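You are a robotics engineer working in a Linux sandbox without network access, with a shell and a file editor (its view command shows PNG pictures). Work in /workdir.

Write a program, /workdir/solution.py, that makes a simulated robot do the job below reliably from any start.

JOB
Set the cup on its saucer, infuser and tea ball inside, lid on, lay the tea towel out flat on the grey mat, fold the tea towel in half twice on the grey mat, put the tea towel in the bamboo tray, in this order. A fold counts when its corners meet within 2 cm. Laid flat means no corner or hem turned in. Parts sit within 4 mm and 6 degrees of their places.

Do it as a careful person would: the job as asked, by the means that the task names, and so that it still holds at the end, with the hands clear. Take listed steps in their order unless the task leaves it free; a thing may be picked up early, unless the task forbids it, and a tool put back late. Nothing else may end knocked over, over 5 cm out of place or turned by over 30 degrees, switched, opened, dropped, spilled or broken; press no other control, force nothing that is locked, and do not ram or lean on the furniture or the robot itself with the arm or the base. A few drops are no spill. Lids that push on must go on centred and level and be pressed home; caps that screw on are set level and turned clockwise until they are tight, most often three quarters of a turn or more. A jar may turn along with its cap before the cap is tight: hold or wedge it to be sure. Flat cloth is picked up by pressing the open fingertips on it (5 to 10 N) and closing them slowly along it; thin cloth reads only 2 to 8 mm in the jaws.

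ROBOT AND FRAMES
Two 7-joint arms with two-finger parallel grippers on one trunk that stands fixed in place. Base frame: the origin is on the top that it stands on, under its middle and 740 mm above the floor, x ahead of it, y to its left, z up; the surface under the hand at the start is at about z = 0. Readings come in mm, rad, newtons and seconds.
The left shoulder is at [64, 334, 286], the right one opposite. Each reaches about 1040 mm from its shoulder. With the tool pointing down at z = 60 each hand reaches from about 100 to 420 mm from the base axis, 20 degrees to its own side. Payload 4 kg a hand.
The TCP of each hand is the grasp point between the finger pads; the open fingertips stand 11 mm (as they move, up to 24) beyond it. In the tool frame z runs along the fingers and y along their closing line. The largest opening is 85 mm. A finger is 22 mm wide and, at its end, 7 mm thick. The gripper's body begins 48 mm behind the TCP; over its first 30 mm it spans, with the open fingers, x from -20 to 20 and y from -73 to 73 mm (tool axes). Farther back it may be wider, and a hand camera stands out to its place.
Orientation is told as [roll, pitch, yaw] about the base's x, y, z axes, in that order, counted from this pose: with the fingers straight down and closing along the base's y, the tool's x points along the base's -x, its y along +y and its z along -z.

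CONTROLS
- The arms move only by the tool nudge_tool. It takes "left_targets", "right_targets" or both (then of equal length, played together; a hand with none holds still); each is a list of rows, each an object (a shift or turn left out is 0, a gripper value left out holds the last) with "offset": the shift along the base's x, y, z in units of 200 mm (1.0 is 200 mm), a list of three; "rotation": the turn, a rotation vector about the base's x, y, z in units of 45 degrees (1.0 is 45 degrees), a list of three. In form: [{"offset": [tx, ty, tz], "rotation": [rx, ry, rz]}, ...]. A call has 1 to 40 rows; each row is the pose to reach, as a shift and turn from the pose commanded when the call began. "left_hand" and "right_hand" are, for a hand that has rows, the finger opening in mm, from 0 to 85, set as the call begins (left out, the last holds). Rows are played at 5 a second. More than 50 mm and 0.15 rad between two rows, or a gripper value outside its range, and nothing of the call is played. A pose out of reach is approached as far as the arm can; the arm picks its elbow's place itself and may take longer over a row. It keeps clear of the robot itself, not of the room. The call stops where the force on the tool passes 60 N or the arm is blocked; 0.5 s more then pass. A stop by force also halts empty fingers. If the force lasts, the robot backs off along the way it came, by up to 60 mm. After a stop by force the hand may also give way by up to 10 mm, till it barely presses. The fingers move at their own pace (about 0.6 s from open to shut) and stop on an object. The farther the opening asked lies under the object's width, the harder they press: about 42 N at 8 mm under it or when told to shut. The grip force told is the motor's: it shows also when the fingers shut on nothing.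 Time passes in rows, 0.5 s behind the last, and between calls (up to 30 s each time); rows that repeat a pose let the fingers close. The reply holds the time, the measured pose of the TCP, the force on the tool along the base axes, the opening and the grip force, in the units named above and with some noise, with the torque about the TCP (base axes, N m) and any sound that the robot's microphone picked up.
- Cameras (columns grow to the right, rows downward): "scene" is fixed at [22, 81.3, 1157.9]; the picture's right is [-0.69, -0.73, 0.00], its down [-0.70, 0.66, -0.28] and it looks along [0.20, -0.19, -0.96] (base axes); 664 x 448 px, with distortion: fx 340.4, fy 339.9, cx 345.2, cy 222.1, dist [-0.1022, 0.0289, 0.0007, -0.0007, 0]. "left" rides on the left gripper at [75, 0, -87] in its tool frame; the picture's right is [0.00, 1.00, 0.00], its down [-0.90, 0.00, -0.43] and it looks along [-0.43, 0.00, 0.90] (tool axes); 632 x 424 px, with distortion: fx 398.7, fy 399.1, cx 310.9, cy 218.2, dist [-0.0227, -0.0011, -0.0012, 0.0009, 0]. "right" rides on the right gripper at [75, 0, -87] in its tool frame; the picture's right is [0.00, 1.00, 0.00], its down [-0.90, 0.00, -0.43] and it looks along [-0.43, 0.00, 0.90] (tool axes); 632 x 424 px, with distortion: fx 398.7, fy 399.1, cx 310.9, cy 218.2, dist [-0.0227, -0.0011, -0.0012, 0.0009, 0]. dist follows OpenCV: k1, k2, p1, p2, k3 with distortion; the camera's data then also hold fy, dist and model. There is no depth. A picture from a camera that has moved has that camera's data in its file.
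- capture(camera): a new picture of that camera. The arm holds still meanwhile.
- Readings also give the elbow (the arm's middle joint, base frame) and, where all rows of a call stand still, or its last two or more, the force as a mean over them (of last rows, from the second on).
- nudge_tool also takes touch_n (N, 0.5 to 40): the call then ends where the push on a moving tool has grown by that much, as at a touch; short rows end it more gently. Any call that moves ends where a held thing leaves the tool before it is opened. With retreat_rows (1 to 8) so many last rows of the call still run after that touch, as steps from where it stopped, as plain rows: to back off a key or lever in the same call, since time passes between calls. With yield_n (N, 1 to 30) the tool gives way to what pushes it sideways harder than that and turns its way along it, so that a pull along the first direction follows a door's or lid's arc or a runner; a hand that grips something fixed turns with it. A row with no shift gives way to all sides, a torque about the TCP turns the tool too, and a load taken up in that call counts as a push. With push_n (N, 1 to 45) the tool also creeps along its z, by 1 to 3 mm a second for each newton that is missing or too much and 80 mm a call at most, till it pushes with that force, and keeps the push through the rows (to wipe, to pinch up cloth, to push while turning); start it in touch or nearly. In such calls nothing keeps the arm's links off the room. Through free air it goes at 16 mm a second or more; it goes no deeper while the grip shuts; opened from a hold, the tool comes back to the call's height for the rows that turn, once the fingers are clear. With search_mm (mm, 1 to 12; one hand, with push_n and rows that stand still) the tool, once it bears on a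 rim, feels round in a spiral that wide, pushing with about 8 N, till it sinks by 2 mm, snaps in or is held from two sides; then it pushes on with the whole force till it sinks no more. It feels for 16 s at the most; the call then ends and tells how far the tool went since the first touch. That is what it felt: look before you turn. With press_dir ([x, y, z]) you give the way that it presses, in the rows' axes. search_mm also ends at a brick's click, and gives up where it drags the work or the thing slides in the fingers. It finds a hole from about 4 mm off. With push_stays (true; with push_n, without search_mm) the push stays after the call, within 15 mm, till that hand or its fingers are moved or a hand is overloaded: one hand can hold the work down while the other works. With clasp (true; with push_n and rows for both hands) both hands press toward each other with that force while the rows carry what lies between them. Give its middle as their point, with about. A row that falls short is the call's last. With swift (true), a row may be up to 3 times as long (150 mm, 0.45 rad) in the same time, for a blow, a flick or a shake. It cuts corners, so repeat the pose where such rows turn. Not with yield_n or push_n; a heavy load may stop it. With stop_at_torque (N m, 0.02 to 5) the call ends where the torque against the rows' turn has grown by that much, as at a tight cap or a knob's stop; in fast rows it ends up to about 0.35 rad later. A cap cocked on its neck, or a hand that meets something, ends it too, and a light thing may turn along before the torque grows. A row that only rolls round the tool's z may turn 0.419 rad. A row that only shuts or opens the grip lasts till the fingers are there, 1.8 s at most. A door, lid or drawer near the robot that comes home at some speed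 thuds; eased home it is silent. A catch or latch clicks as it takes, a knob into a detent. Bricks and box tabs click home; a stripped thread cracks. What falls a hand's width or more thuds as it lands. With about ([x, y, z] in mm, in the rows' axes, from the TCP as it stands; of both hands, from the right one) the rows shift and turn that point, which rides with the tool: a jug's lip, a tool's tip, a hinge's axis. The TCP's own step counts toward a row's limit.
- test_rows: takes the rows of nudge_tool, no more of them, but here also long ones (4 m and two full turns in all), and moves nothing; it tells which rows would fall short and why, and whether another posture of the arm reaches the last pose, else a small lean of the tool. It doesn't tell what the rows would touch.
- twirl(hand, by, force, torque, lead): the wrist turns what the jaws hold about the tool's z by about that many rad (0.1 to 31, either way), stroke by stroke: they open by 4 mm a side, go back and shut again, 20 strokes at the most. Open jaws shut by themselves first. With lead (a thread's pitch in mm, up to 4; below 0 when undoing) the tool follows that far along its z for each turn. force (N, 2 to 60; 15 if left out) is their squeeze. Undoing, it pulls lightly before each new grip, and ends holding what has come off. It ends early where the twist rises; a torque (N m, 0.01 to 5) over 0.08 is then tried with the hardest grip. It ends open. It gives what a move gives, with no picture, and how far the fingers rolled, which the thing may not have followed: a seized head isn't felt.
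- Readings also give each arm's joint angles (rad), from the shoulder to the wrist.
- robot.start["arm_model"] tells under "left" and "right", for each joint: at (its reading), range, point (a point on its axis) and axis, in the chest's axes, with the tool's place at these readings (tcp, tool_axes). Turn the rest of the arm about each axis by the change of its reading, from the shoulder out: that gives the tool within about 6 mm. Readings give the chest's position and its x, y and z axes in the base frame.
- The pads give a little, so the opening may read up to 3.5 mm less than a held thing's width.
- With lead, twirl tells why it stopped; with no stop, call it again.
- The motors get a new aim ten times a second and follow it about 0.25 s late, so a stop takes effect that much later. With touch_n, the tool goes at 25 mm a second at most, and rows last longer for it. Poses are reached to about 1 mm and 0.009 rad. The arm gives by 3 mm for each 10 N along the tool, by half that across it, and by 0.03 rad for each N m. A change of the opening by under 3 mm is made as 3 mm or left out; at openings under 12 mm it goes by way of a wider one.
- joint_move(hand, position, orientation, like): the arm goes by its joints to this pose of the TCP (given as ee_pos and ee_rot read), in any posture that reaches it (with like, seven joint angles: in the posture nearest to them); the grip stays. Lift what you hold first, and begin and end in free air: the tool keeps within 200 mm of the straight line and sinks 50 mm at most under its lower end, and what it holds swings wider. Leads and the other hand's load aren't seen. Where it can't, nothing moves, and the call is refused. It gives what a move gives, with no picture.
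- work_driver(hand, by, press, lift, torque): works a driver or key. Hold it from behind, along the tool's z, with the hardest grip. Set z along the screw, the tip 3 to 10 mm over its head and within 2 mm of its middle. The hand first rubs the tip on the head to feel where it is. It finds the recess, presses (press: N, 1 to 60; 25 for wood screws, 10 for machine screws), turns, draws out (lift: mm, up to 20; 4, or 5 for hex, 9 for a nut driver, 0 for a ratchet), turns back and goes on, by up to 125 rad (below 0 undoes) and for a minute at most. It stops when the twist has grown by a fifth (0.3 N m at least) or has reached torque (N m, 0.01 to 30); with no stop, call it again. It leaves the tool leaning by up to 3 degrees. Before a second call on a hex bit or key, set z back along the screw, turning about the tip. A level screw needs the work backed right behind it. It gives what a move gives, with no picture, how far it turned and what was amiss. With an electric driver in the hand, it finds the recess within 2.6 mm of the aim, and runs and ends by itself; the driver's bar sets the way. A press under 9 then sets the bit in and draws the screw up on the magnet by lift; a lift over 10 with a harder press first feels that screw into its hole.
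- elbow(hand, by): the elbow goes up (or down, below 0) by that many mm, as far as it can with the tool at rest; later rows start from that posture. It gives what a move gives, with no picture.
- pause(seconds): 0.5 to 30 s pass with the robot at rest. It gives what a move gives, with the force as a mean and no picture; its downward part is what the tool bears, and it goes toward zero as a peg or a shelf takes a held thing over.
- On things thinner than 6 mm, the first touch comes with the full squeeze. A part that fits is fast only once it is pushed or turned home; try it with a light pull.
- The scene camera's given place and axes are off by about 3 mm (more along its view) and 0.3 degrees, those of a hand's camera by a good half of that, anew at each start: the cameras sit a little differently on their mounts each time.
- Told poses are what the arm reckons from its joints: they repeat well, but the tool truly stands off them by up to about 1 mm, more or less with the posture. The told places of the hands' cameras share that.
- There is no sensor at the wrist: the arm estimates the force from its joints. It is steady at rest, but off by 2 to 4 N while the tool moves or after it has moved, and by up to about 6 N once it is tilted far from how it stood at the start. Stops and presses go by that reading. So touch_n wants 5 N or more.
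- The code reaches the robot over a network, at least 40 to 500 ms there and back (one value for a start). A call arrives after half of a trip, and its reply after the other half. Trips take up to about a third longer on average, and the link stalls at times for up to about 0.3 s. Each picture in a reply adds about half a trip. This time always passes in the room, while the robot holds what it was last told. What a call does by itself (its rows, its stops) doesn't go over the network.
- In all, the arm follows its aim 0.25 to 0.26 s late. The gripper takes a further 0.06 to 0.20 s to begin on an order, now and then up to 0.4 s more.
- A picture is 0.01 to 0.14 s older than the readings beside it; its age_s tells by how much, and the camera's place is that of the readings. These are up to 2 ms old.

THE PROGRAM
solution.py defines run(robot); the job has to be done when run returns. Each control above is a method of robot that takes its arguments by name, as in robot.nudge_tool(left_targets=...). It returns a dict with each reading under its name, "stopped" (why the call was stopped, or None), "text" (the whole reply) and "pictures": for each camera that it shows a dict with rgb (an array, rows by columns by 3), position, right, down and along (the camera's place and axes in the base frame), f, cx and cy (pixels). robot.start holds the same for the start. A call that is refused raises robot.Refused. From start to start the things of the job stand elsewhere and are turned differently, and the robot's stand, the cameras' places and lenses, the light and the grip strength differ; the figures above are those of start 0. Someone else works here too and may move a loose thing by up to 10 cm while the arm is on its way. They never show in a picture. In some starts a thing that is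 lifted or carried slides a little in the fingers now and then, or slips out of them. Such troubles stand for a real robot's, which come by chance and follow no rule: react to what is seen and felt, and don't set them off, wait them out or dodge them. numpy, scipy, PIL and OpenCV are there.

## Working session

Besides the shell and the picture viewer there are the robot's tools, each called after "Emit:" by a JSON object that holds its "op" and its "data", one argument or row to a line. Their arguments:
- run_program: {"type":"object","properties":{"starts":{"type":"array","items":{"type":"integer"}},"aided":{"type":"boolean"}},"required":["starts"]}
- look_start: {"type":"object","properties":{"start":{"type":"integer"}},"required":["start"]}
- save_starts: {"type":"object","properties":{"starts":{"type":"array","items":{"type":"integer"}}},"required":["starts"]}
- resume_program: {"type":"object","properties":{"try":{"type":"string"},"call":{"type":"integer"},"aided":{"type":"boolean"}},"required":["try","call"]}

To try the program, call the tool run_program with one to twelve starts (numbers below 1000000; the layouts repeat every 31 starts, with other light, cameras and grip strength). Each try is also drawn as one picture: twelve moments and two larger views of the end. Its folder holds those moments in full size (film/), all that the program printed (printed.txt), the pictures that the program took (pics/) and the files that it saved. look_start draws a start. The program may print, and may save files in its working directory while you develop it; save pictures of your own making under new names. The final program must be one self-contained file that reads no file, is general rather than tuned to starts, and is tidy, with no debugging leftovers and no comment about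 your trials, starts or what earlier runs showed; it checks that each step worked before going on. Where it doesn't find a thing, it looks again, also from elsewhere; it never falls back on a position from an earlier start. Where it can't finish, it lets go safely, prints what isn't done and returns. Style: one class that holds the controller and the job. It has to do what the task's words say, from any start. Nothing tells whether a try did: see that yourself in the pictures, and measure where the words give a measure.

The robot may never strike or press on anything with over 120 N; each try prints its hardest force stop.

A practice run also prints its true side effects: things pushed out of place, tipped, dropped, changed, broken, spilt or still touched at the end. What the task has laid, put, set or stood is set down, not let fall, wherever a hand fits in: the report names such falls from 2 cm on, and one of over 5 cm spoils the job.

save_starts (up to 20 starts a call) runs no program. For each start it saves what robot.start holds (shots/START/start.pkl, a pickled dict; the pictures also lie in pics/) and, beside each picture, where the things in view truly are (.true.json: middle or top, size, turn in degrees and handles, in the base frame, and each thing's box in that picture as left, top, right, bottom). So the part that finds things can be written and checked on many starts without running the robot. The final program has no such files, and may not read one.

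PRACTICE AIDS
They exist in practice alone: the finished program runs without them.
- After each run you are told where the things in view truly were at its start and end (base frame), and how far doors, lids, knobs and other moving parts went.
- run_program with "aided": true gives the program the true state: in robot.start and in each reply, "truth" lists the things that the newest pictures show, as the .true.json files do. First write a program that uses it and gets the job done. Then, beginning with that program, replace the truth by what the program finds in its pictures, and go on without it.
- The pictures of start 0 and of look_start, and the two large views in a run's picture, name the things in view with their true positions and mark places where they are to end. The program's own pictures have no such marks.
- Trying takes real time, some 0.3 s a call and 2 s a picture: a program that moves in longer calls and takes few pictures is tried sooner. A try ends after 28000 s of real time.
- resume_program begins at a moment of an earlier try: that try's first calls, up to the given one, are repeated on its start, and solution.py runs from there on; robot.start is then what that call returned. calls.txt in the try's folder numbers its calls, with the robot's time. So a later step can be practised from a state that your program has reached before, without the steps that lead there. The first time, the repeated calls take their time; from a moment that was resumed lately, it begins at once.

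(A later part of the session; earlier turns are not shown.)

View /workdir/dev/o.png

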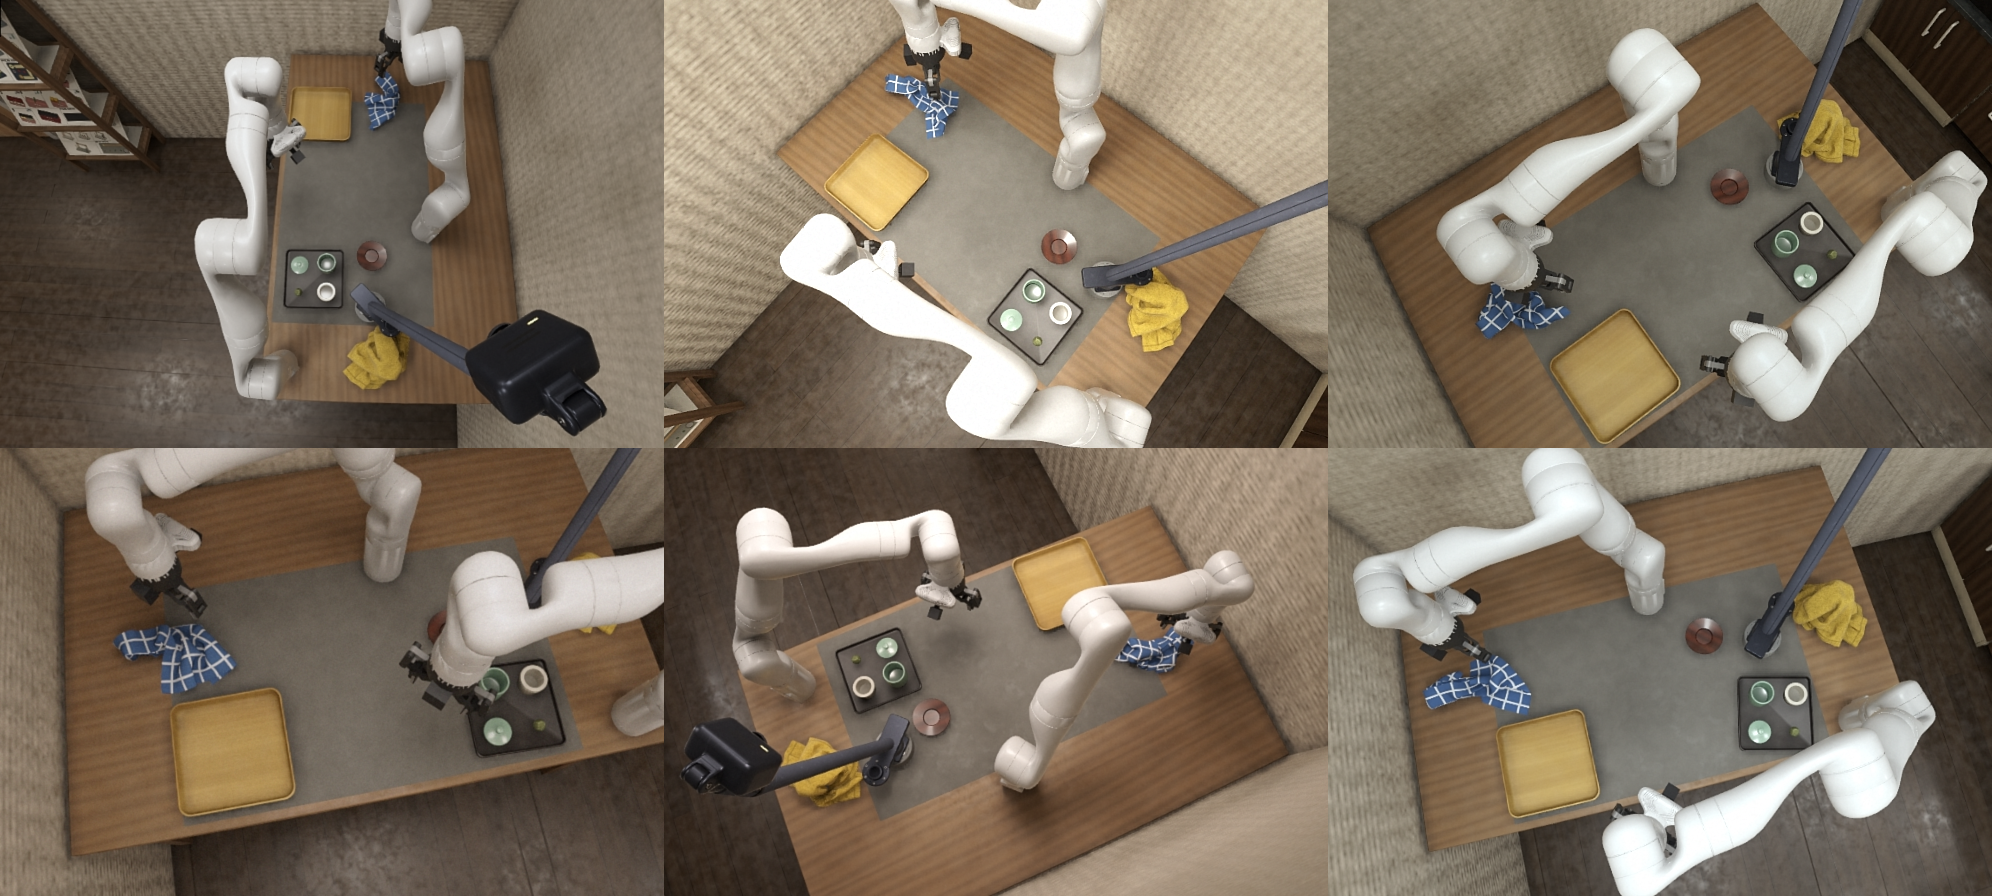

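```bash
cd /workdir/dev; ls; wc -l p_*.py harness.py; cat p_head.py p_geom.py
```

```text
a.png
b.png
brief.py
brief.sh
cam.py
counter
curl.py
e1.py
e2.py
e3.py
e4.py
e5.py
e6.py
e7.py
ed.py
fake.py
fk.py
flat.py
flatrows.pkl
harness.py
last.sh
lastpics.py
lib0.py
lib1.py
lib2.py
mk.sh
mp.py
o.png
o1.png
old
p_cloth.py
p_clothvis.py
p_geom.py
p_head.py
p_see.py
p_tea.py
pics.py
s0.png
s12.png
s24.png
sheet.py
show4.py
show6.py
show7.py
site_truth.py
stage.py
t1.py
t_bias.py
t_bias2.py
t_corner.py
t_cov.py
t_flat.py
t_hems.py
t_near.py
t_near2.py
t_off.py
t_off2.py
t_prof.py
t_px.py
t_ring.py
t_sign.py
t_tips.py
tips.npy
truths.pkl
vis.py
vs.py
vs2.py
vv.py
x1.py
x2.py
x3.py
x4.py
x5.py
x6.py
x7.py
x8.py
x9.py
xa.py
xb.py
xc.py
xlib.py
xlib2.py
xx.py
y1.py
y2.py
y3.py
z1.py
  484 p_cloth.py
   96 p_clothvis.py
  323 p_geom.py
   84 p_head.py
  140 p_see.py
  157 p_tea.py
  104 harness.py
 1388 total
"""Assemble a tea cup on its saucer, then spread, fold and put away a tea towel.

Lengths are in mm and angles in degrees, in the robot's base frame. A hand's pose
is the vector [x, y, z, yaw, pitch, roll] of its shut fingertips: pitch leans the
fingers toward the azimuth yaw (away from the hand camera) and roll leans them
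along their closing line.
"""
from itertools import permutations, product

import cv2
import numpy as np
from scipy.spatial.transform import Rotation

HANDS = ("left", "right")
OTHER = {"left": "right", "right": "left"}
UP = np.array([0.0, 0.0, 1.0])

# The robot.
TOOL_DOWN = np.diag([-1.0, 1.0, -1.0])
TIP = 24.0                      # shut fingertips beyond the TCP
WRIST = 334.0                   # wrist joint behind the fingertips
UPPER_ARM, FOREARM = 421.0, 314.0
CAMERA_PLACE = np.array([75.0, 0.0, -87.0 - TIP])
CAMERA_AXIS = np.array([-0.43, 0.0, 0.903])
OPEN = 85.0
REST = {"left": np.array([430.0, 225.0, 240.0]), "right": np.array([490.0, -535.0, 300.0])}

# Where both hands reach well, and the views that cover the table round it: hand, point, yaw, distance, pitch.
WORK = np.array([350.0, -200.0, 0.0])
VIEWS = (("left", (350, -200, 0), 135, 570, -20), ("right", (545, -430, 0), 180, 530, -12),
         ("left", (140, 30, 20), 165, 440, -12))
ELSEWHERE = np.array([[0, 0, 0], [70, 60, 0], [40, -90, 0]])

# A hue is log(R/G), log(B/G) against the mat's grey.
GREY, BAMBOO = (0.0, 0.0), (0.12, -0.39)

# The tea set; heights count from each part's foot. An edge is a ring (radius, height, rounding), with
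# the rounding negative where it faces inward. "grip" is how high the fingertips go and what width they
# meet; "seat" is what the part goes on, how high its foot then is, and how much higher is a miss.
PARTS = {
    "saucer": {"radius": 52, "height": 15, "hue": (0.33, -0.08), "bright": 0, "edges": [(50.8, 12.0, 1.0)]},
    "cup": {"radius": 30, "height": 70, "hue": (-0.15, -0.04), "bright": 1,
            "edges": [(27.7, 68.7, 2.1), (26.5, 69.3, -0.5), (19.5, 19.3, 10.0)],
            "grip": (36, 60), "seat": ("saucer", 5, 2.5)},
    "infuser": {"radius": 30, "height": 49, "hue": GREY, "bright": 1,
                "edges": [(28.5, 48.3, 1.0), (22.7, 48.4, -1.0), (19.4, 2.5, 4.0)],
                "grip": (35, 58), "seat": ("cup", 32, 4)},
    "ball": {"radius": 13, "height": 24, "hue": (-0.05, -0.32), "bright": 0, "edges": [(0.0, 12.3, 12.6)],
             "grip": (7, 24), "seat": ("infuser", 5, None)},
    "lid": {"radius": 30, "height": 30, "hue": (-0.14, -0.02), "bright": 1, "edges": [(27.8, 9.0, 2.2)],
            "grip": (16, 16), "seat": ("infuser", 42, 4)},
}
TRAY_FLOOR = 4.0
ORDER = ("cup", "infuser", "ball", "lid")

# The towel: its sides and, as shares of a side, where the first white stripe runs and how far apart they are.
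LONG, SHORT = 360.0, 300.0
STRIPE, STRIPE_PITCH = 0.08, 0.12
SURE = 0.6                      # stripe score from which a tip is taken for a corner
FLAT = 11.5                     # how far a corner or hem may fall short on a flat towel
PINCH, WIDE = 37.0, 62.0        # openings for a pinch


class Trouble(Exception):
    """A step did not work out."""


class TeaService:
    """The controller and the job."""

    def __init__(self, robot):
        self.robot = robot
        self.state = robot.start
        self.shoulder = {"left": np.array([60.0, 330.0, 286.0]), "right": np.array([60.0, -330.0, 286.0])}
        self.holding = set()
        self.grey = {}
        self.fixtures = [self.post([0, 0], 50, 160), self.post([0, 0], 25, 1000), self.post(self.shoulder["right"], 82, 700)]
        self.feet, self.stacked = {}, []
        self.mat = self.tea_tray = self.tray = self.site = self.across = self.along = None
        self.random = np.random.default_rng(0)

    @staticmethod
    def note(trouble):
        print(f"Trying again: {trouble}.")

    # ------------------------------------------------------------------ geometry

    @staticmethod
    def azimuth(d):
        return np.degrees(np.arctan2(d[1], d[0]))

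    @staticmethod
    def heading(angle):
        return np.array([np.cos(np.radians(angle)), np.sin(np.radians(angle)), 0.0])

    @staticmethod
    def wrapped(angle):
        return (angle + 180) % 360 - 180

    @staticmethod
    def unit(d):
        return d / max(np.linalg.norm(d), 1e-9)

    @staticmethod
    def cross(a, b):
        return a[..., 0] * b[..., 1] - a[..., 1] * b[..., 0]

    @staticmethod
    def gap(a, b):
        """Distance seen from above."""
        return np.hypot(a[..., 0] - b[..., 0], a[..., 1] - b[..., 1])

    @staticmethod
    def axes(pose):
        """The tool's axes, as columns."""
        turn = Rotation.from_euler("z", pose[3], degrees=True)
        lean = Rotation.from_rotvec([pose[5], -pose[4], 0.0], degrees=True)
        return (turn * lean).as_matrix() @ TOOL_DOWN

    @staticmethod
    def fingers(pose):
        """The direction in which the fingers point, for one pose or many."""
        yaw, pitch, roll = np.radians(pose[..., 3]), np.radians(pose[..., 4]), np.radians(pose[..., 5])
        lean = np.hypot(pitch, roll)
        k = np.sinc(lean / np.pi)
        return np.stack([k * (pitch * np.cos(yaw) - roll * np.sin(yaw)),
                         k * (pitch * np.sin(yaw) + roll * np.cos(yaw)), -np.cos(lean)], -1)

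    def bearing(self, hand, point):
        return self.azimuth(point[:3] - self.shoulder[hand])

    def twist(self, hand, pose):
        """Yaw counted from the arm's own direction; the wrist has its stops at 0 and 360."""
        return pose[3] - self.bearing(hand, pose)

    def make_pose(self, hand, point, yaw, pitch=0.0, roll=0.0):
        bearing = self.bearing(hand, point)
        return np.array([*point[:3], bearing + (yaw - bearing) % 360, pitch, roll])

    def in_reach(self, hand, pose):
        """Whether elbow and wrist stay inside their ranges, for one pose or many."""
        along = self.fingers(pose)
        wrist = pose[..., :3] - WRIST * along - self.shoulder[hand]
        span, out = np.linalg.norm(wrist, axis=-1), np.hypot(wrist[..., 0], wrist[..., 1])
        bend = np.arccos(np.clip((FOREARM ** 2 + span ** 2 - UPPER_ARM ** 2) / (2 * FOREARM * span), -1, 1))
        slope = np.arctan2(wrist[..., 2], out) - bend
        outward = (wrist[..., :2] * along[..., :2]).sum(-1) / out
        straightness = outward * np.cos(slope) + along[..., 2] * np.sin(slope)
        return (span > 266) & (span < 710) & (straightness > np.cos(np.radians(108)))

    def eased(self, hand, pose):
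        """The pose, turned and leaned as little as it takes to bring it into reach."""
        pose = pose.copy()
        pose[3] = self.bearing(hand, pose) + np.clip(self.twist(hand, pose), 22, 338)
        outward = self.heading(-self.twist(hand, pose))[:2]
        leans = np.arange(0, 80, 0.5)
        tries = np.tile(pose, (2 * len(leans), 1))
        tries[:, 4:] += np.stack([leans, -leans], 1).reshape(-1, 1) * outward
        return tries[np.argmax(self.in_reach(hand, tries))]

    @staticmethod
    def shifted(pose, shift):
        return pose + np.r_[shift, 0.0, 0.0, 0.0]

    # -------------------------------------------------------------------- motion

    def command(self, name, **arguments):
        reply = getattr(self.robot, name)(**arguments)
        if "left_ee_pos" in reply:
            self.state = reply
        return reply

    def pose(self, hand):
        turn = Rotation.from_euler("xyz", self.state[hand + "_ee_rot"])
        x, y, z, w = turn.as_quat()
        yaw = 2 * np.degrees(np.arctan2(z, w))
        lean = (Rotation.from_euler("z", -yaw, degrees=True) * turn).as_rotvec(degrees=True)
        tip = np.array(self.state[hand + "_ee_pos"]) - TIP * turn.apply(UP)
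        return self.make_pose(hand, tip, yaw, -lean[1], lean[0])

    def width(self, hand):
        return self.state[hand + "_gripper_width"]

    def rows_through(self, paths, step, rigid):
        """Poses, one for each row and hand, that lead through the given waypoints in step."""
        rows = {hand: [self.pose(hand)] for hand in paths}
        for leg in range(max(len(path) for path in paths.values())):
            ends = {hand: path[min(leg, len(path) - 1)] for hand, path in paths.items()}
            if not rigid:
                ends = {hand: self.eased(hand, end) for hand, end in ends.items()}
            count = 1
            while True:
                pieces, worst = {}, 0.0
                for hand, end in ends.items():
                    piece = list(np.linspace(rows[hand][-1], end, count + 1))
                    if not rigid:
                        piece[1:-1] = [self.eased(hand, pose) for pose in piece[1:-1]]
                    change = np.diff(piece, axis=0)
                    tcp = np.array(piece)[:, :3] - TIP * self.fingers(np.array(piece))
                    turn = np.hypot(np.abs(change[:, 3]), np.linalg.norm(change[:, 4:], axis=1))
                    worst = max(worst, np.linalg.norm(np.diff(tcp, axis=0), axis=1).max() / step, turn.max() / 7.8)
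                    pieces[hand] = piece[1:]
                if worst <= 1:
                    break
                if count > 150:
                    raise Trouble("no smooth way for the arm")
                count = max(count + 1, int(count * min(worst, 8)))
            for hand, piece in pieces.items():
                rows[hand] += piece
        return rows

    def move(self, paths, step=47.0, opening=None, hold=0, rigid=False, **options):
        """Lead each hand through its waypoints. Returns why the move was stopped, if it was.

        Unless rigid is set, a hand may lean a little to keep within reach.
        """
        paths = {hand: list(np.atleast_2d(path)) for hand, path in paths.items()}
        rows = {hand: poses + poses[-1:] * hold for hand, poses in self.rows_through(paths, step, rigid).items()}
        for first in range(0, max(len(poses) for poses in rows.values()) - 1, 40):
            arguments, goals = dict(options), {}
            for hand, poses in rows.items():
                frames = [self.axes(pose) for pose in poses[first:first + 41]]
                tcps = [pose[:3] - TIP * frame[:, 2] for pose, frame in zip(poses[first:], frames)]
                arguments[hand + "_targets"] = [
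                    {"offset": ((tcp - tcps[0]) / 200).tolist(),
                     "rotation": (Rotation.from_matrix(frame @ frames[0].T).as_rotvec(degrees=True) / 45).tolist()}
                    for tcp, frame in zip(tcps[1:], frames[1:])]
                goals[hand] = poses[first + len(frames) - 1]
                if opening is not None:
                    arguments[hand + "_hand"] = float(opening)
            stopped = self.command("nudge_tool", **arguments)["stopped"]
            if stopped:
                return stopped
            if "push_n" not in options and any(
                    np.linalg.norm(self.pose(hand)[:3] - goal[:3]) > 12 for hand, goal in goals.items()):
                return "fell short"
        return None

    def go(self, paths, **options):
        """A move that has to arrive."""
        stopped = self.move(paths, **options)
        if stopped:
            raise Trouble(stopped)

    def grip(self, hands, opening, **options):
        self.move({hand: self.pose(hand) for hand in hands}, opening=opening, rigid=True, **options)

    def raised(self, hand, height):
        """The hand's present pose, but at least that high."""
        pose = self.pose(hand)
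        pose[2] = max(pose[2], height)
        return pose

    def straighten(self, hand):
        """Bring a wandering elbow back above the line from shoulder to wrist."""
        joints = self.state[hand + "_joint angles"]
        if abs(joints[2]) < 0.7:
            return
        pose, mirror = self.pose(hand), 1 if hand == "right" else -1
        like = [mirror * np.radians(self.bearing(hand, pose)), 0.45, 0.0, 1.35, 0.0, 1.35,
                mirror * np.radians(self.twist(hand, pose) - 180)]
        try:
            self.command("joint_move", hand=hand, position=self.state[hand + "_ee_pos"],
                         orientation=self.state[hand + "_ee_rot"], like=like)
        except self.robot.Refused:
            self.command("elbow", hand=hand, by=200)

    # ------------------------------------------------------------- keeping clear

    def hand_shape(self, pose, opening):
        """Centres and radii of balls that cover the fingers, the camera and the wrist."""
        half = opening / 2
        paired = ((0, half + 3, -12, 12), (0, half + 8, -34, 14), (0, half / 2 + 34, -64, 21),
                  (0, 42, -98, 30), (78, 30, -115, 28))
        balls = np.array([[x, side * y, z, radius] for x, y, z, radius in paired for side in (1, -1)]
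                         + [[0, 0, -back, 48] for back in (160, 220, 280, WRIST)])
        return pose[:3] + balls[:, :3] @ self.axes(pose).T, balls[:, 3]

    def outside(self, thing, points):
        """How far points lie outside a thing's footprint, a rectangle with rounded corners."""
        offset = points - thing["centre"]
        local = np.stack([offset @ self.heading(thing["yaw"] + turn) for turn in (0, 90)], -1)
        excess = np.abs(local) - thing["half"] + thing["rounding"]
        return np.linalg.norm(np.maximum(excess, 0), axis=-1) + np.minimum(excess.max(-1), 0) - thing["rounding"]

    def clearance(self, pose, opening, things):
        """The least distance between a hand and any of the things; of the bamboo tray only the rim counts."""
        centres, radii = self.hand_shape(pose, opening)
        room = []
        for thing in things:
            beside = self.outside(thing, centres)
            beside = np.maximum(beside, -beside - 8 if thing is self.tray else 0)
            room.append(np.hypot(np.maximum(beside, 0), np.maximum(centres[:, 2] - thing["top"], 0)) - radii)
        return np.min(room)

    def between_hands(self, poses, opening):
        (first, radii), (second, others) = (self.hand_shape(pose, opening) for pose in poses)
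        return (np.linalg.norm(first[:, None] - second, axis=-1) - radii[:, None] - others).min()

    def cleared(self, hand, pose, opening):
        """The pose, leaned as little as it takes to keep the hand off the things around."""
        for lean in range(0, 36, 7):
            tries = [pose + np.r_[0, 0, 0, 0, lean * self.heading(way)[:2]] for way in range(0, 360, 45)]
            room = [self.clearance(one, opening, self.obstacles()) if self.in_reach(hand, one) else -1 for one in tries]
            if max(room) > 3:
                return tries[np.argmax(room)]
        return pose

    @staticmethod
    def block(centre, yaw, half, rounding, top):
        return {"centre": np.r_[centre[:2], 0.0], "yaw": yaw, "half": np.array(half), "rounding": rounding, "top": top}

    def post(self, centre, radius, top):
        return self.block(centre, 0.0, radius, radius, top)

    def obstacles(self, but=None):
        """What the hands have to keep off, as far as it has been seen."""
        parts = [self.post(foot, PARTS[name]["radius"], foot[2] + PARTS[name]["height"])
                 for name, foot in self.feet.items() if name != but]
        return self.fixtures + parts + [tray for tray in (self.tea_tray, self.tray) if tray]

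    def rest_pose(self, hand):
        """Where a hand waits, out of the other's way and sight."""
        return self.make_pose(hand, REST[hand], self.bearing(hand, REST[hand]) + 180)

    def way_up(self, hand):
        """A pose above the hand's present one; the left hand also draws away from the right arm's base."""
        away = self.pose(hand)[:3] - self.shoulder["right"]
        room = max(0, 220 - np.hypot(*away[:2])) if hand == "left" else 0
        return self.shifted(self.raised(hand, 160), room * self.unit(away * [1, 1, 0]))

    def retire(self, hand):
        return [self.way_up(hand), self.rest_pose(hand)]

    # ------------------------------------------------------------------- cameras

    def capture(self, camera):
        """A new picture, with a mask of what it shows of the room: all but the fingers."""
        picture = dict(self.command("capture", camera=camera)["pictures"][camera])
        picture["seen"] = np.pad(np.ones(np.array(picture["rgb"].shape[:2]) - 4, np.float32), 2)
        if camera in HANDS:
            pose, inner = self.pose(camera), self.width(camera) / 2 - 1
            tips = -13 * (self.width(camera) / OPEN) ** 3 + 2
            finger = np.array([[x, y, z] for x in (-13, 13)
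                               for y, z in ((inner, tips), (inner + 11, tips), (inner, -65), (inner + 55, -65))])
            for side in (1, -1):
                outline = self.project(picture, pose[:3] + (finger * [1, side, 1]) @ self.axes(pose).T)
                cv2.fillConvexPoly(picture["seen"], cv2.convexHull(outline.astype(np.int32)), 0)
        red, green, blue = cv2.split(np.log(cv2.GaussianBlur(picture["rgb"].astype(np.float32), (0, 0), 0.7) + 8))
        picture["tones"] = cv2.merge([red - green, blue - green, green])
        if camera not in self.grey:
            tones, seen, _ = self.top_view(picture, "tones", WORK, 180, 3)
            self.grey[camera] = np.median(tones[seen], 0)
        picture["grey"] = self.grey[camera]
        picture["tones"] -= picture["grey"]
        return picture

    @staticmethod
    def project(picture, points):
        """Pixel places of points of the base frame."""
        ray = points - picture["position"]
        depth = np.maximum(ray @ picture["along"], 1e-3)
        x = np.clip(ray @ picture["right"] / depth, -1.5, 1.5)
        y = np.clip(ray @ picture["down"] / depth, -1.5, 1.5)
        k1, k2, p1, p2, k3 = picture.get("dist", np.zeros(5))
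        r2 = x * x + y * y
        radial = 1 + r2 * (k1 + r2 * (k2 + r2 * k3))
        column = picture["f"] * (x * radial + 2 * p1 * x * y + p2 * (r2 + 2 * x * x)) + picture["cx"]
        row = picture.get("fy", picture["f"]) * (y * radial + p1 * (r2 + 2 * y * y) + 2 * p2 * x * y) + picture["cy"]
        return np.stack([column, row], -1)

    @staticmethod
    def sample(image, places):
        places = places.astype(np.float32)
        return cv2.remap(image, places[..., 0], places[..., 1], cv2.INTER_LINEAR)

    def top_view(self, picture, layer, centre, half, scale=1.0):
        """The level plane through centre, as seen from above, and which part of it the picture shows.

        Returns the image, the mask and the place of the image's first pixel; columns run along x
        and rows along y, scale mm each.
        """
        origin = np.asarray(centre, float) - [half, half, 0]
        count = int(2 * half / scale)
        x, y = np.meshgrid(*[np.arange(0, count + 4, 4) * scale] * 2)
        coarse = self.project(picture, origin + np.stack([x, y, 0 * x], -1)).astype(np.float32)
        pixels = self.sample(coarse, np.stack(np.meshgrid(*[np.arange(count) / 4] * 2), -1))
        return self.sample(picture[layer], pixels), self.sample(picture["seen"], pixels) > 0.5, origin

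    def view_pose(self, hand, point, yaw, distance, pitch):
        """A pose from which the point shows in the middle of the picture's unhidden part."""
        pose = self.make_pose(hand, point, yaw, pitch)
        sight = self.unit(CAMERA_AXIS + [0.06, 0.0, 0.03])
        for _ in range(8):
            pose[:3] = point - self.axes(pose) @ (CAMERA_PLACE + distance * sight)
            pose = self.eased(hand, pose)
        return pose

    def look(self, hand, point, yaw, distance, pitch=-12):
        """A picture of the point from one hand, while the other hand waits or keeps its hold."""
        goals = {hand: self.view_pose(hand, point, yaw, distance, pitch)}
        if OTHER[hand] not in self.holding:
            goals[OTHER[hand]] = self.rest_pose(OTHER[hand])
        if min(self.pose(free)[2] for free in goals) < 150:
            self.move({free: self.way_up(free) for free in goals})
        self.move(goals, opening=OPEN)
        return self.capture(hand)
```

```bash
cd /workdir/dev; sed -n 1,420p p_cloth.py
```

```text
    # ------------------------------------------------------- looking at the towel

    def site_point(self, across, along, height=0.0):
        """A point given from the middle of the towel's site; across leads from the left hand to the right."""
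        return self.site + across * self.across + along * self.along + height * UP

    def look_at_towel(self, hand, point, yaw, distance, height=2.0):
        return self.see_towel(self.look(hand, point, yaw, distance, -20 if hand == "left" else -12), point, height)

    def survey_towel(self, point, distance=570, height=2.0):
        """Look at the towel where it should lie, and search for it if it does not show there whole."""
        towel = self.look_at_towel("left", point, self.azimuth(self.across) + 180, distance, height)
        return towel if towel and towel["whole"] else self.search_towel(height)

    def search_towel(self, height=2.0):
        """Look for the towel with the right hand, wherever the overhead camera or the last look suggests."""
        self.move({hand: self.retire(hand) for hand in HANDS})
        around = self.site_point(250, -120)
        towel = self.see_towel(self.capture("scene"), around)
        for yaw in (180, 135, 225):
            around = towel["centre"] if towel else around
            towel = self.look_at_towel("right", around, yaw, 530, height) or towel
            if towel and towel["whole"]:
                break
        if not towel:
            raise Trouble("the towel is not to be seen")
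        return towel

    # --------------------------------------------------------- pinching the towel

    def table_pose(self, hand, point, yaw, pitch):
        """The pose that sets both fingertips on the table about the point."""
        return self.make_pose(hand, point * [1, 1, 0] + 11 * np.sin(np.radians(abs(pitch))) * UP, yaw, pitch)

    def pinch_poses(self, hand, point, closing, opening=PINCH):
        """The table poses that close along that line, in reach and clear of all else."""
        poses = []
        for side in (90, -90):
            for pitch in sorted(range(-36, 37, 3), key=abs):
                pose = self.table_pose(hand, point, self.azimuth(closing) + side, pitch)
                if (25 < self.twist(hand, pose) < 335 and self.in_reach(hand, pose)
                        and self.clearance(pose, opening, self.obstacles()) > 1):
                    poses.append(pose)
                    break
        return poses

    def tip_pinches(self, hand, tip, hem=None):
        """Ways to pinch a tip, as (cost, pose); best is to close square to a hem that leaves it in that direction."""
        middle = self.unit(tip["sides"][0] + tip["sides"][1])
        grips = [(40, tip["point"] + 22 * middle, middle), (90, tip["point"] + 20 * middle, np.cross(UP, middle))]
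        if tip["score"] > SURE or hem is not None and tip["sides"][0] @ tip["sides"][1] < 0.3:
            for edge in tip["sides"]:
                inward = self.unit(middle - (middle @ edge) * edge)
                grips += [(deeper + (0 if hem is None or edge @ hem > 0.7 else 70),
                           tip["point"] + (14 + deeper) * edge + 16 * inward, inward) for deeper in (0, 12)]
        return [(cost + 3 * abs(pose[4]), pose)
                for cost, point, closing in grips for pose in self.pinch_poses(hand, point, closing)]

    def strain(self, hand, yaw, points):
        """A cost for how near the wrist comes to its stops at those points, and the hand to other things at the last."""
        worst = max(abs(yaw - self.bearing(hand, point) - 180) for point in points)
        room = self.clearance(np.r_[points[-1], yaw, 0, 0], PINCH, self.obstacles())
        return 0.3 * worst + 3 * max(0, worst - 140) + 2 * max(0, -room)

    def approach(self, poses, opening):
        """Bring the opened hands over those poses; any other free hand makes way."""
        for hand in set(HANDS) - set(poses) - self.holding:
            if self.gap(self.pose(hand), self.rest_pose(hand)) > 20:
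                self.go({hand: self.retire(hand)})
        self.go({hand: self.shifted(pose, 150 * UP) for hand, pose in poses.items()}, opening=opening)
        for hand in poses:
            self.straighten(hand)
        self.go({hand: self.shifted(pose, 12 * UP) for hand, pose in poses.items()})

    def pinch(self, poses, opening=PINCH):
        """Press the open fingertips on the cloth and shut them."""
        self.approach(poses, opening)
        for hand, pose in poses.items():
            self.holding.add(hand)
            self.move({hand: self.shifted(pose, -10 * UP)}, step=5, rigid=True, touch_n=6)
            self.grip([hand], 0, hold=1, push_n=8)
            self.check_hold()

    def catch_flap(self, hand, pose):
        """Shut the fingers just above the table; they take a corner that stands up there by its two faces."""
        self.approach({hand: pose}, WIDE)
        self.go({hand: self.shifted(pose, 3 * UP)}, rigid=True)
        self.grip([hand], 0, hold=1)
        if self.width(hand) > 0.7:
            self.holding.add(hand)

    def check_hold(self):
        if not all(0.7 < self.width(hand) < 25 for hand in self.holding):
            raise Trouble("the towel is not in the fingers")

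    def carry(self, paths, **options):
        """A move with the towel in the fingers."""
        self.go(paths, **options)
        self.check_hold()

    def let_go(self, hands, opening=PINCH):
        self.grip(hands, opening)
        self.holding -= set(hands)
        self.move({hand: self.shifted(self.pose(hand), -60 * self.fingers(self.pose(hand))) for hand in hands})

    def put_down_towel(self):
        """Lower whatever still hangs in the fingers onto the site and let go."""
        for hand in sorted(self.holding, key=self.width):
            pose = self.pose(hand)
            if self.holding == {hand} and self.width(hand) > 0.7 and pose[2] > 30:
                side = -1 if hand == "left" else 1
                course = self.site_point(60 * side, 120, max(pose[2], 130)), self.site_point(90 * side, -60, 12)
                if self.move({hand: [np.r_[point, pose[3], 0, 0] for point in course]}) == "fell short":
                    self.straighten(hand)
                    self.move({hand: np.r_[course[1], pose[3], 0, 0]})
            self.let_go([hand])
            self.move({hand: self.retire(hand)})

    # -------------------------------------------------------- spreading the towel

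    def pair_path(self, stations):
        """Waypoints for both hands from pairs of points; each hand turns with the line between the two."""
        poses = {hand: self.pose(hand) for hand in HANDS}
        start = self.azimuth(poses["right"] - poses["left"])
        paths = {hand: [] for hand in HANDS}
        for points in stations:
            turn = self.wrapped(self.azimuth(points[1] - points[0]) - start)
            for hand, point in zip(HANDS, points):
                pose = self.eased(hand, np.r_[point, poses[hand][3] + turn, 0.0, 0.0])
                paths[hand].append(self.cleared(hand, pose, PINCH))
        return paths

    @staticmethod
    def station(middle, direction, width):
        return middle - width / 2 * direction, middle + width / 2 * direction

    def pair_station(self):
        left, right = self.pose("left")[:3], self.pose("right")[:3]
        return (left + right) / 2, self.unit((right - left) * [1, 1, 0]), self.gap(left, right)

    def carry_pair(self, middle, direction):
        """Lift what both hands hold and bring it to hang there."""
        start, first, width = self.pair_station()
        turn = self.wrapped(self.azimuth(direction) - self.azimuth(first))
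        start[2] = max(start[2], 200)
        self.carry(self.pair_path([
            self.station(start + (middle - start) * share, self.heading(self.azimuth(first) + turn * share), width - 6)
            for share in np.linspace(0, 1, 2 + int(abs(turn) / 30))]))

    def pull_taut(self):
        """Move the hands apart until the cloth between them pulls; returns their distance."""
        middle, direction, _ = self.pair_station()
        self.move(self.pair_path([self.station(middle, direction, np.hypot(LONG, SHORT))]), step=4.5, touch_n=5)
        self.check_hold()
        return self.pair_station()[2]

    def hem_course(self):
        """The places that the middle of a held short hem passes as the towel is laid.

        The towel is drawn over the table's edge first, so that its far hem trails.
        """
        return [self.site_point(0, along, height)
                for along, height in ((150, 380), (270, 365), (270, 325), (150, 290), (-102, 35), (-140, 20))]

    def hem_stations(self, hand):
        """The points that this hand passes as it lays the towel by a short hem."""
        return [self.station(place, self.across, SHORT - 30)[HANDS.index(hand)] for place in self.hem_course()]

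    def lay_by_hem(self, width):
        """Draw the towel, hanging by a short hem, down onto its site; the opened fingers sweep that hem outward."""
        self.go(self.pair_path([self.station(place, self.across, width - 10) for place in self.hem_course()[1:]]), step=38)
        self.grip(HANDS, PINCH)
        self.holding.clear()
        self.move({hand: [self.shifted(self.pose(hand), -ahead * self.along - 10 * UP) for ahead in (10, 52)]
                   for hand in HANDS}, step=18)

    def lay_for_next_corner(self, width):
        """Draw the towel, hanging by a diagonal or a long hem, down so that a free corner trails onto the site."""
        if width > LONG:
            turn, course = 0, ((-165, 240, 290, 10), (-160, 170, 215, 10), (-135, -20, 100, 15), (-115, -130, 8, 45))
        else:
            turn, course = -35, ((125, 213, 330, 10), (50, 105, 235, 10), (-89, -93, 35, 10), (-115, -130, 8, 10))
        direction = self.heading(self.azimuth(self.across) + turn)
        self.carry(self.pair_path([(self.site_point(*left), self.site_point(*left) + (width - slack) * direction)
                                   for *left, slack in course]))

    def stretch_and_lay(self):
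        """Stretch what both hands hold and lay the towel by it, once it is a short hem.

        Until then the right hand moves on from corner to corner, while the left one keeps its hold.
        """
        for _ in range(4):
            self.carry_pair(self.hem_course()[0], self.across)
            width = self.pull_taut()
            if width < SHORT:
                return self.lay_by_hem(width)
            self.lay_for_next_corner(width)
            self.let_go(["right"])
            self.pinch({"right": self.second_corner("right")})
        raise Trouble("no short hem comes to hand")

    def hems(self, towel):
        """The stretches of the outline that may be free short hems, as (doubt, first tip, second tip)."""
        found = []
        for first, second in permutations(towel["tips"], 2):
            reach = second["point"] - first["point"]
            shortfall = SHORT - np.linalg.norm(reach)
            outline = np.roll(towel["outline"], -first["index"], 0)
            stretch = outline[:(second["index"] - first["index"]) % len(outline) + 1] - first["point"]
            bow = np.abs(self.cross(stretch, self.unit(reach))).max()
            doubt = np.logaddexp(0, [-first["odds"], -second["odds"]]).sum() + max(shortfall, bow) / 60
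            if -12 < shortfall < 90 and bow < 45 and doubt < 4 * towel["area"] / (LONG * SHORT) - 0.8:
                found.append((doubt, first, second))
        return found

    def best_hem_hold(self, towel):
        """The best poses in which to take a free short hem, rather the far one, with both hands, or None."""
        choices = []
        for doubt, *tips in self.hems(towel):
            for order in (tips, tips[::-1]):
                line = self.unit(order[1]["point"] - order[0]["point"])
                turn = self.wrapped(self.azimuth(self.across) - self.azimuth(line))
                if not -55 < turn < 110:
                    continue
                options = [[(cost + self.strain(hand, pose[3] + turn, self.hem_stations(hand)), pose)
                            for cost, pose in self.tip_pinches(hand, order[k], (1 - 2 * k) * line)]
                           for k, hand in enumerate(HANDS)]
                farness = (order[0]["point"] + order[1]["point"] - 2 * towel["centre"]) @ self.along
                choices += [(300 * doubt - farness / 4 + a + b, {"left": left, "right": right})
                            for a, left in options[0] for b, right in options[1]
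                            if self.between_hands((left, right), PINCH) > 40]
        return min(choices, key=lambda choice: choice[0])[1] if choices else None

    def take_open_hem(self, towel, side):
        """Take the far (side 1) or near (side -1) hem of a towel that lies almost open.

        A corner that is turned in is caught by its flap if that lies on top.
        """
        _, across, along, _ = self.frame(towel)
        turn, poses = self.wrapped(self.azimuth(self.across) - self.azimuth(across)), {}

        def easiest(hand, choices):
            return min(choices, key=lambda pose: self.strain(hand, pose[3] + turn, self.hem_stations(hand)) + 3 * abs(pose[4]))

        for hand, corner, edge in zip(HANDS, self.corners(towel)[[3, 2] if side > 0 else [0, 1]], (across, -across)):
            cut, diagonal = self.gap(corner, towel["outline"]).min(), self.unit(edge - side * along)
            choices = self.pinch_poses(hand, corner + cut * diagonal, diagonal, WIDE)
            if cut > FLAT and choices:
                self.catch_flap(hand, easiest(hand, choices))
            if hand not in self.holding:
                point = corner + max(cut - 5, 0) * diagonal - 16 * side * along
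                choices = next(filter(None, (self.pinch_poses(hand, point + depth * edge, along) for depth in (14, 24, 36))), None)
                if not choices:
                    raise Trouble("the hem is out of reach")
                poses[hand] = easiest(hand, choices)
        if poses:
            self.pinch(poses)

    def drag_by_corner(self, towel):
        """Hang the towel from its likeliest corner in the right hand and draw it out over the mat."""
        start, end = self.site_point(-120, 130, 480), self.site_point(265, -235, 8)
        choices = []
        for tip in towel["tips"]:
            turn = self.wrapped(self.azimuth(start - end) - self.azimuth(tip["sides"][0] + tip["sides"][1]))
            merit = 150 * tip["odds"] - 2 * max(0, self.outside(self.mat, tip["point"]) + 20) + self.random.uniform(0, 80)
            for cost, pose in self.tip_pinches("right", tip):
                yaw = self.make_pose("right", (start + end) / 2, pose[3] + turn)[3]
                choices.append((cost + self.strain("right", yaw, (start, end)) - merit, pose, yaw))
        if not choices:
            raise Trouble("no part of the towel is in reach")
        _, pose, yaw = min(choices, key=lambda choice: choice[0])
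        self.pinch({"right": pose})
        above = np.r_[(pose[:2] + self.site[:2]) / 2, 440]
        self.carry({"right": [self.raised("right", 200), np.r_[above, (pose[3] + yaw) / 2, 0, 0], np.r_[start, yaw, 0, 0]]})
        self.carry({"right": np.r_[end, yaw, 0, 0]})

    def second_corner(self, hand):
        """A pinch for the free hand: best a corner a short hem away from the held one.

        The left hand, which begins, may also take the far end; the right one takes a corner that trails.
        """
        view = (self.site_point(25, -30), 180, 570) if hand == "left" else (self.site_point(70, 40), 215, 450)
        towel = self.look_at_towel(hand, *view)
        held, choices = self.pose(OTHER[hand]), []
        for tip in towel["tips"] if towel else []:
            line = (tip["point"] - held[:3]) * (1 if hand == "right" else -1)
            distance = self.gap(tip["point"], held)
            if hand == "left":
                merit = 2 * distance + 300 * (tip["score"] > 0.8 and distance < LONG)
            elif line @ self.along > 110 and distance < LONG + 15:
                merit = -2 * abs(distance - SHORT + 20)
            else:
                continue
            turn = self.azimuth(self.across) - self.azimuth(line)
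            merit += 100 * tip["odds"]
            choices += [(cost + self.strain(hand, pose[3] + turn, self.hem_stations(hand)) - merit, pose)
                        for cost, pose in self.tip_pinches(hand, tip, self.unit(held[:3] - tip["point"]))
                        if distance > 160 and self.between_hands((pose, held), PINCH) > 30]
        if not choices:
            raise Trouble("no second corner is in reach")
        return min(choices, key=lambda choice: choice[0])[1]

    def flaws(self, towel):
        """How far the outline falls short at each corner of a towel that lies almost open on its site, or None."""
        _, across, _, size = self.frame(towel)
        if np.abs(size - [SHORT, LONG]).max() > 35 or across @ self.across < 0.94 or towel["area"] < 0.9 * size.prod():
            return None
        return self.gap(self.corners(towel)[:, None], towel["outline"]).min(1)

    def lies_flat(self, towel):
        """Whether the towel lies open on its site, with no corner or hem turned in."""
        middle, across, _, _ = self.frame(towel)
        offset, outline = middle - self.site, towel["outline"]
        if (self.flaws(towel) is None or across @ self.across < 0.98 or abs(offset @ self.across) > 35
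                or offset @ self.along < -50 or self.outside(self.mat, outline).max() > 4):
            return False
        corners = self.corners(towel)
        sides = self.gap(corners, np.roll(corners, -1, 0))
        border = np.linspace(corners, np.roll(corners, -1, 0), 12, endpoint=False).reshape(-1, 1, 3)
        return (self.gap(border, outline).min(1).max() < FLAT
                and (sides - [SHORT, LONG, SHORT, LONG]).reshape(2, 2).mean(0).min() > -15)

    def spread_towel(self, towel):
        """Lay the towel out flat on its site; returns how it lies.

        It is laid again by a hem for as long as that helps, else it is shaken out from one corner. Laying
        it by the far hem turns it over, which brings a corner that was turned under to the top.
        """
        best, patience, side = 0.0, 0, -1
        for _ in range(24):
            if self.lies_flat(towel):
                return towel
            share, flaws = towel["area"] / (LONG * SHORT), self.flaws(towel)
            best, patience = (share, 4) if share > best + 0.02 else (best, patience - 1)
            try:
                if flaws is not None and patience > 0:
                    side = -1 if side > 0 and flaws[:2].max() > FLAT > flaws[2:].max() else 1
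                    self.take_open_hem(towel, side)
                else:
                    hold, side = patience > 3 and self.best_hem_hold(towel), -1
                    if not hold:
                        best = 0.0
                        self.drag_by_corner(towel)
                    self.pinch(hold or {"left": self.second_corner("left")})
                self.stretch_and_lay()
            except Trouble as trouble:
                self.note(trouble)
                patience -= 1
            self.put_down_towel()
            towel = self.survey_towel(self.site_point(0, 5))
        raise Trouble("the towel does not lie flat")

    # ---------------------------------------------------------- folding the towel

    def check_fold(self, towel, wanted):
        """The folded towel's outline has to fill a rectangle of the wanted size."""
        if not towel or not towel["whole"]:
            raise Trouble("the folded towel is not to be seen")
        size = self.frame(towel)[3]
        if np.abs(size - wanted - 4).max() > 18 or towel["area"] < 0.84 * size.prod():
            raise Trouble("the fold came out crooked")
        return towel

    def edge_middle(self, towel, outward):
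        """The middle of the towel's side that faces that way."""
        middle = self.frame(towel)[0]
        offsets = towel["outline"] - middle
        return middle + (offsets[np.abs(self.cross(offsets, outward)) < 20] @ outward).max() * outward

    def fold_once(self, towel):
        """Lift the towel by the middles of its long hems and lay the two halves down together."""
        _, across, along, _ = self.frame(towel)
        corners, poses = self.corners(towel), {}
        for hand, inward, hem in zip(HANDS, (across, -across), (corners[[0, 3]], corners[[1, 2]])):
            middle = self.between_stripes(towel, hem.mean(0), along, STRIPE_PITCH * LONG, inward)
            choices = self.pinch_poses(hand, middle + 12 * inward, along)
            if not choices:
                raise Trouble("the long hems are out of reach")
            poses[hand] = min(choices, key=lambda pose: self.heading(pose[3]) @ across)
        self.pinch(poses)
        width = self.pair_station()[2]

        def course(*places):
            return self.pair_path([self.station(self.site_point(0, *place), self.across, width) for place in places])

        self.carry(course((0, 110), (60, 200), (265, 190), (265, 165)), step=30, hold=2)
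        self.go(course((150, 137), (10, 16), (-5, 7)), step=25)
        self.let_go(HANDS, 30)
        return self.check_fold(self.survey_towel(self.site_point(0, 85), 470, 6), (SHORT, LONG / 2))

    def fold_again(self, sheet):
        """Lift the folded sheet by its middle and lay the two halves down together.

        The right hand pinches the closed side and raises an arch, in which the left hand takes both layers.
        """
        _, across, along, _ = self.frame(sheet)
        spine, yaw = self.edge_middle(sheet, -along) - 2.5 * across, self.azimuth(along) + 180
        right = self.table_pose("right", spine + 8 * along, yaw, -10)
        left = self.shifted(self.table_pose("left", spine + self.V["far"] * along, yaw, 20), self.V["dz"] * UP)
        self.pinch({"right": right})
        self.carry({"right": self.shifted(right, self.V["lift"] * UP)}, step=20)
        self.probe("arch")
        self.go({"left": [self.shifted(left, 130 * UP + 70 * along), self.shifted(left, 55 * UP + 20 * along), left]}, opening=75)
        self.holding.add("left")
        self.probe("open")
        self.grip(["left"], 0, hold=1)
        self.probe("shut")
        near = (spine - self.site) @ self.along + 8
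        D, APART = self.V["deep"], self.V["apart"]

        def course(*places):
            """The left hand holds the cloth 41 mm deeper: below the right one at first, behind it at last."""
            return {"left": [np.r_[self.site_point(ahead + D * laid, near + APART, height - D * (1 - laid)), left[3], 12, roll]
                             for ahead, height, laid, roll in places],
                    "right": [np.r_[self.site_point(ahead, near, height), right[3], -10, roll]
                              for ahead, height, laid, roll in places]}

        self.carry(course(((spine - self.site) @ self.across, 160, 0, 0), (130, 158, 0, 18)), step=30, hold=3)
        self.probe("hang")
```

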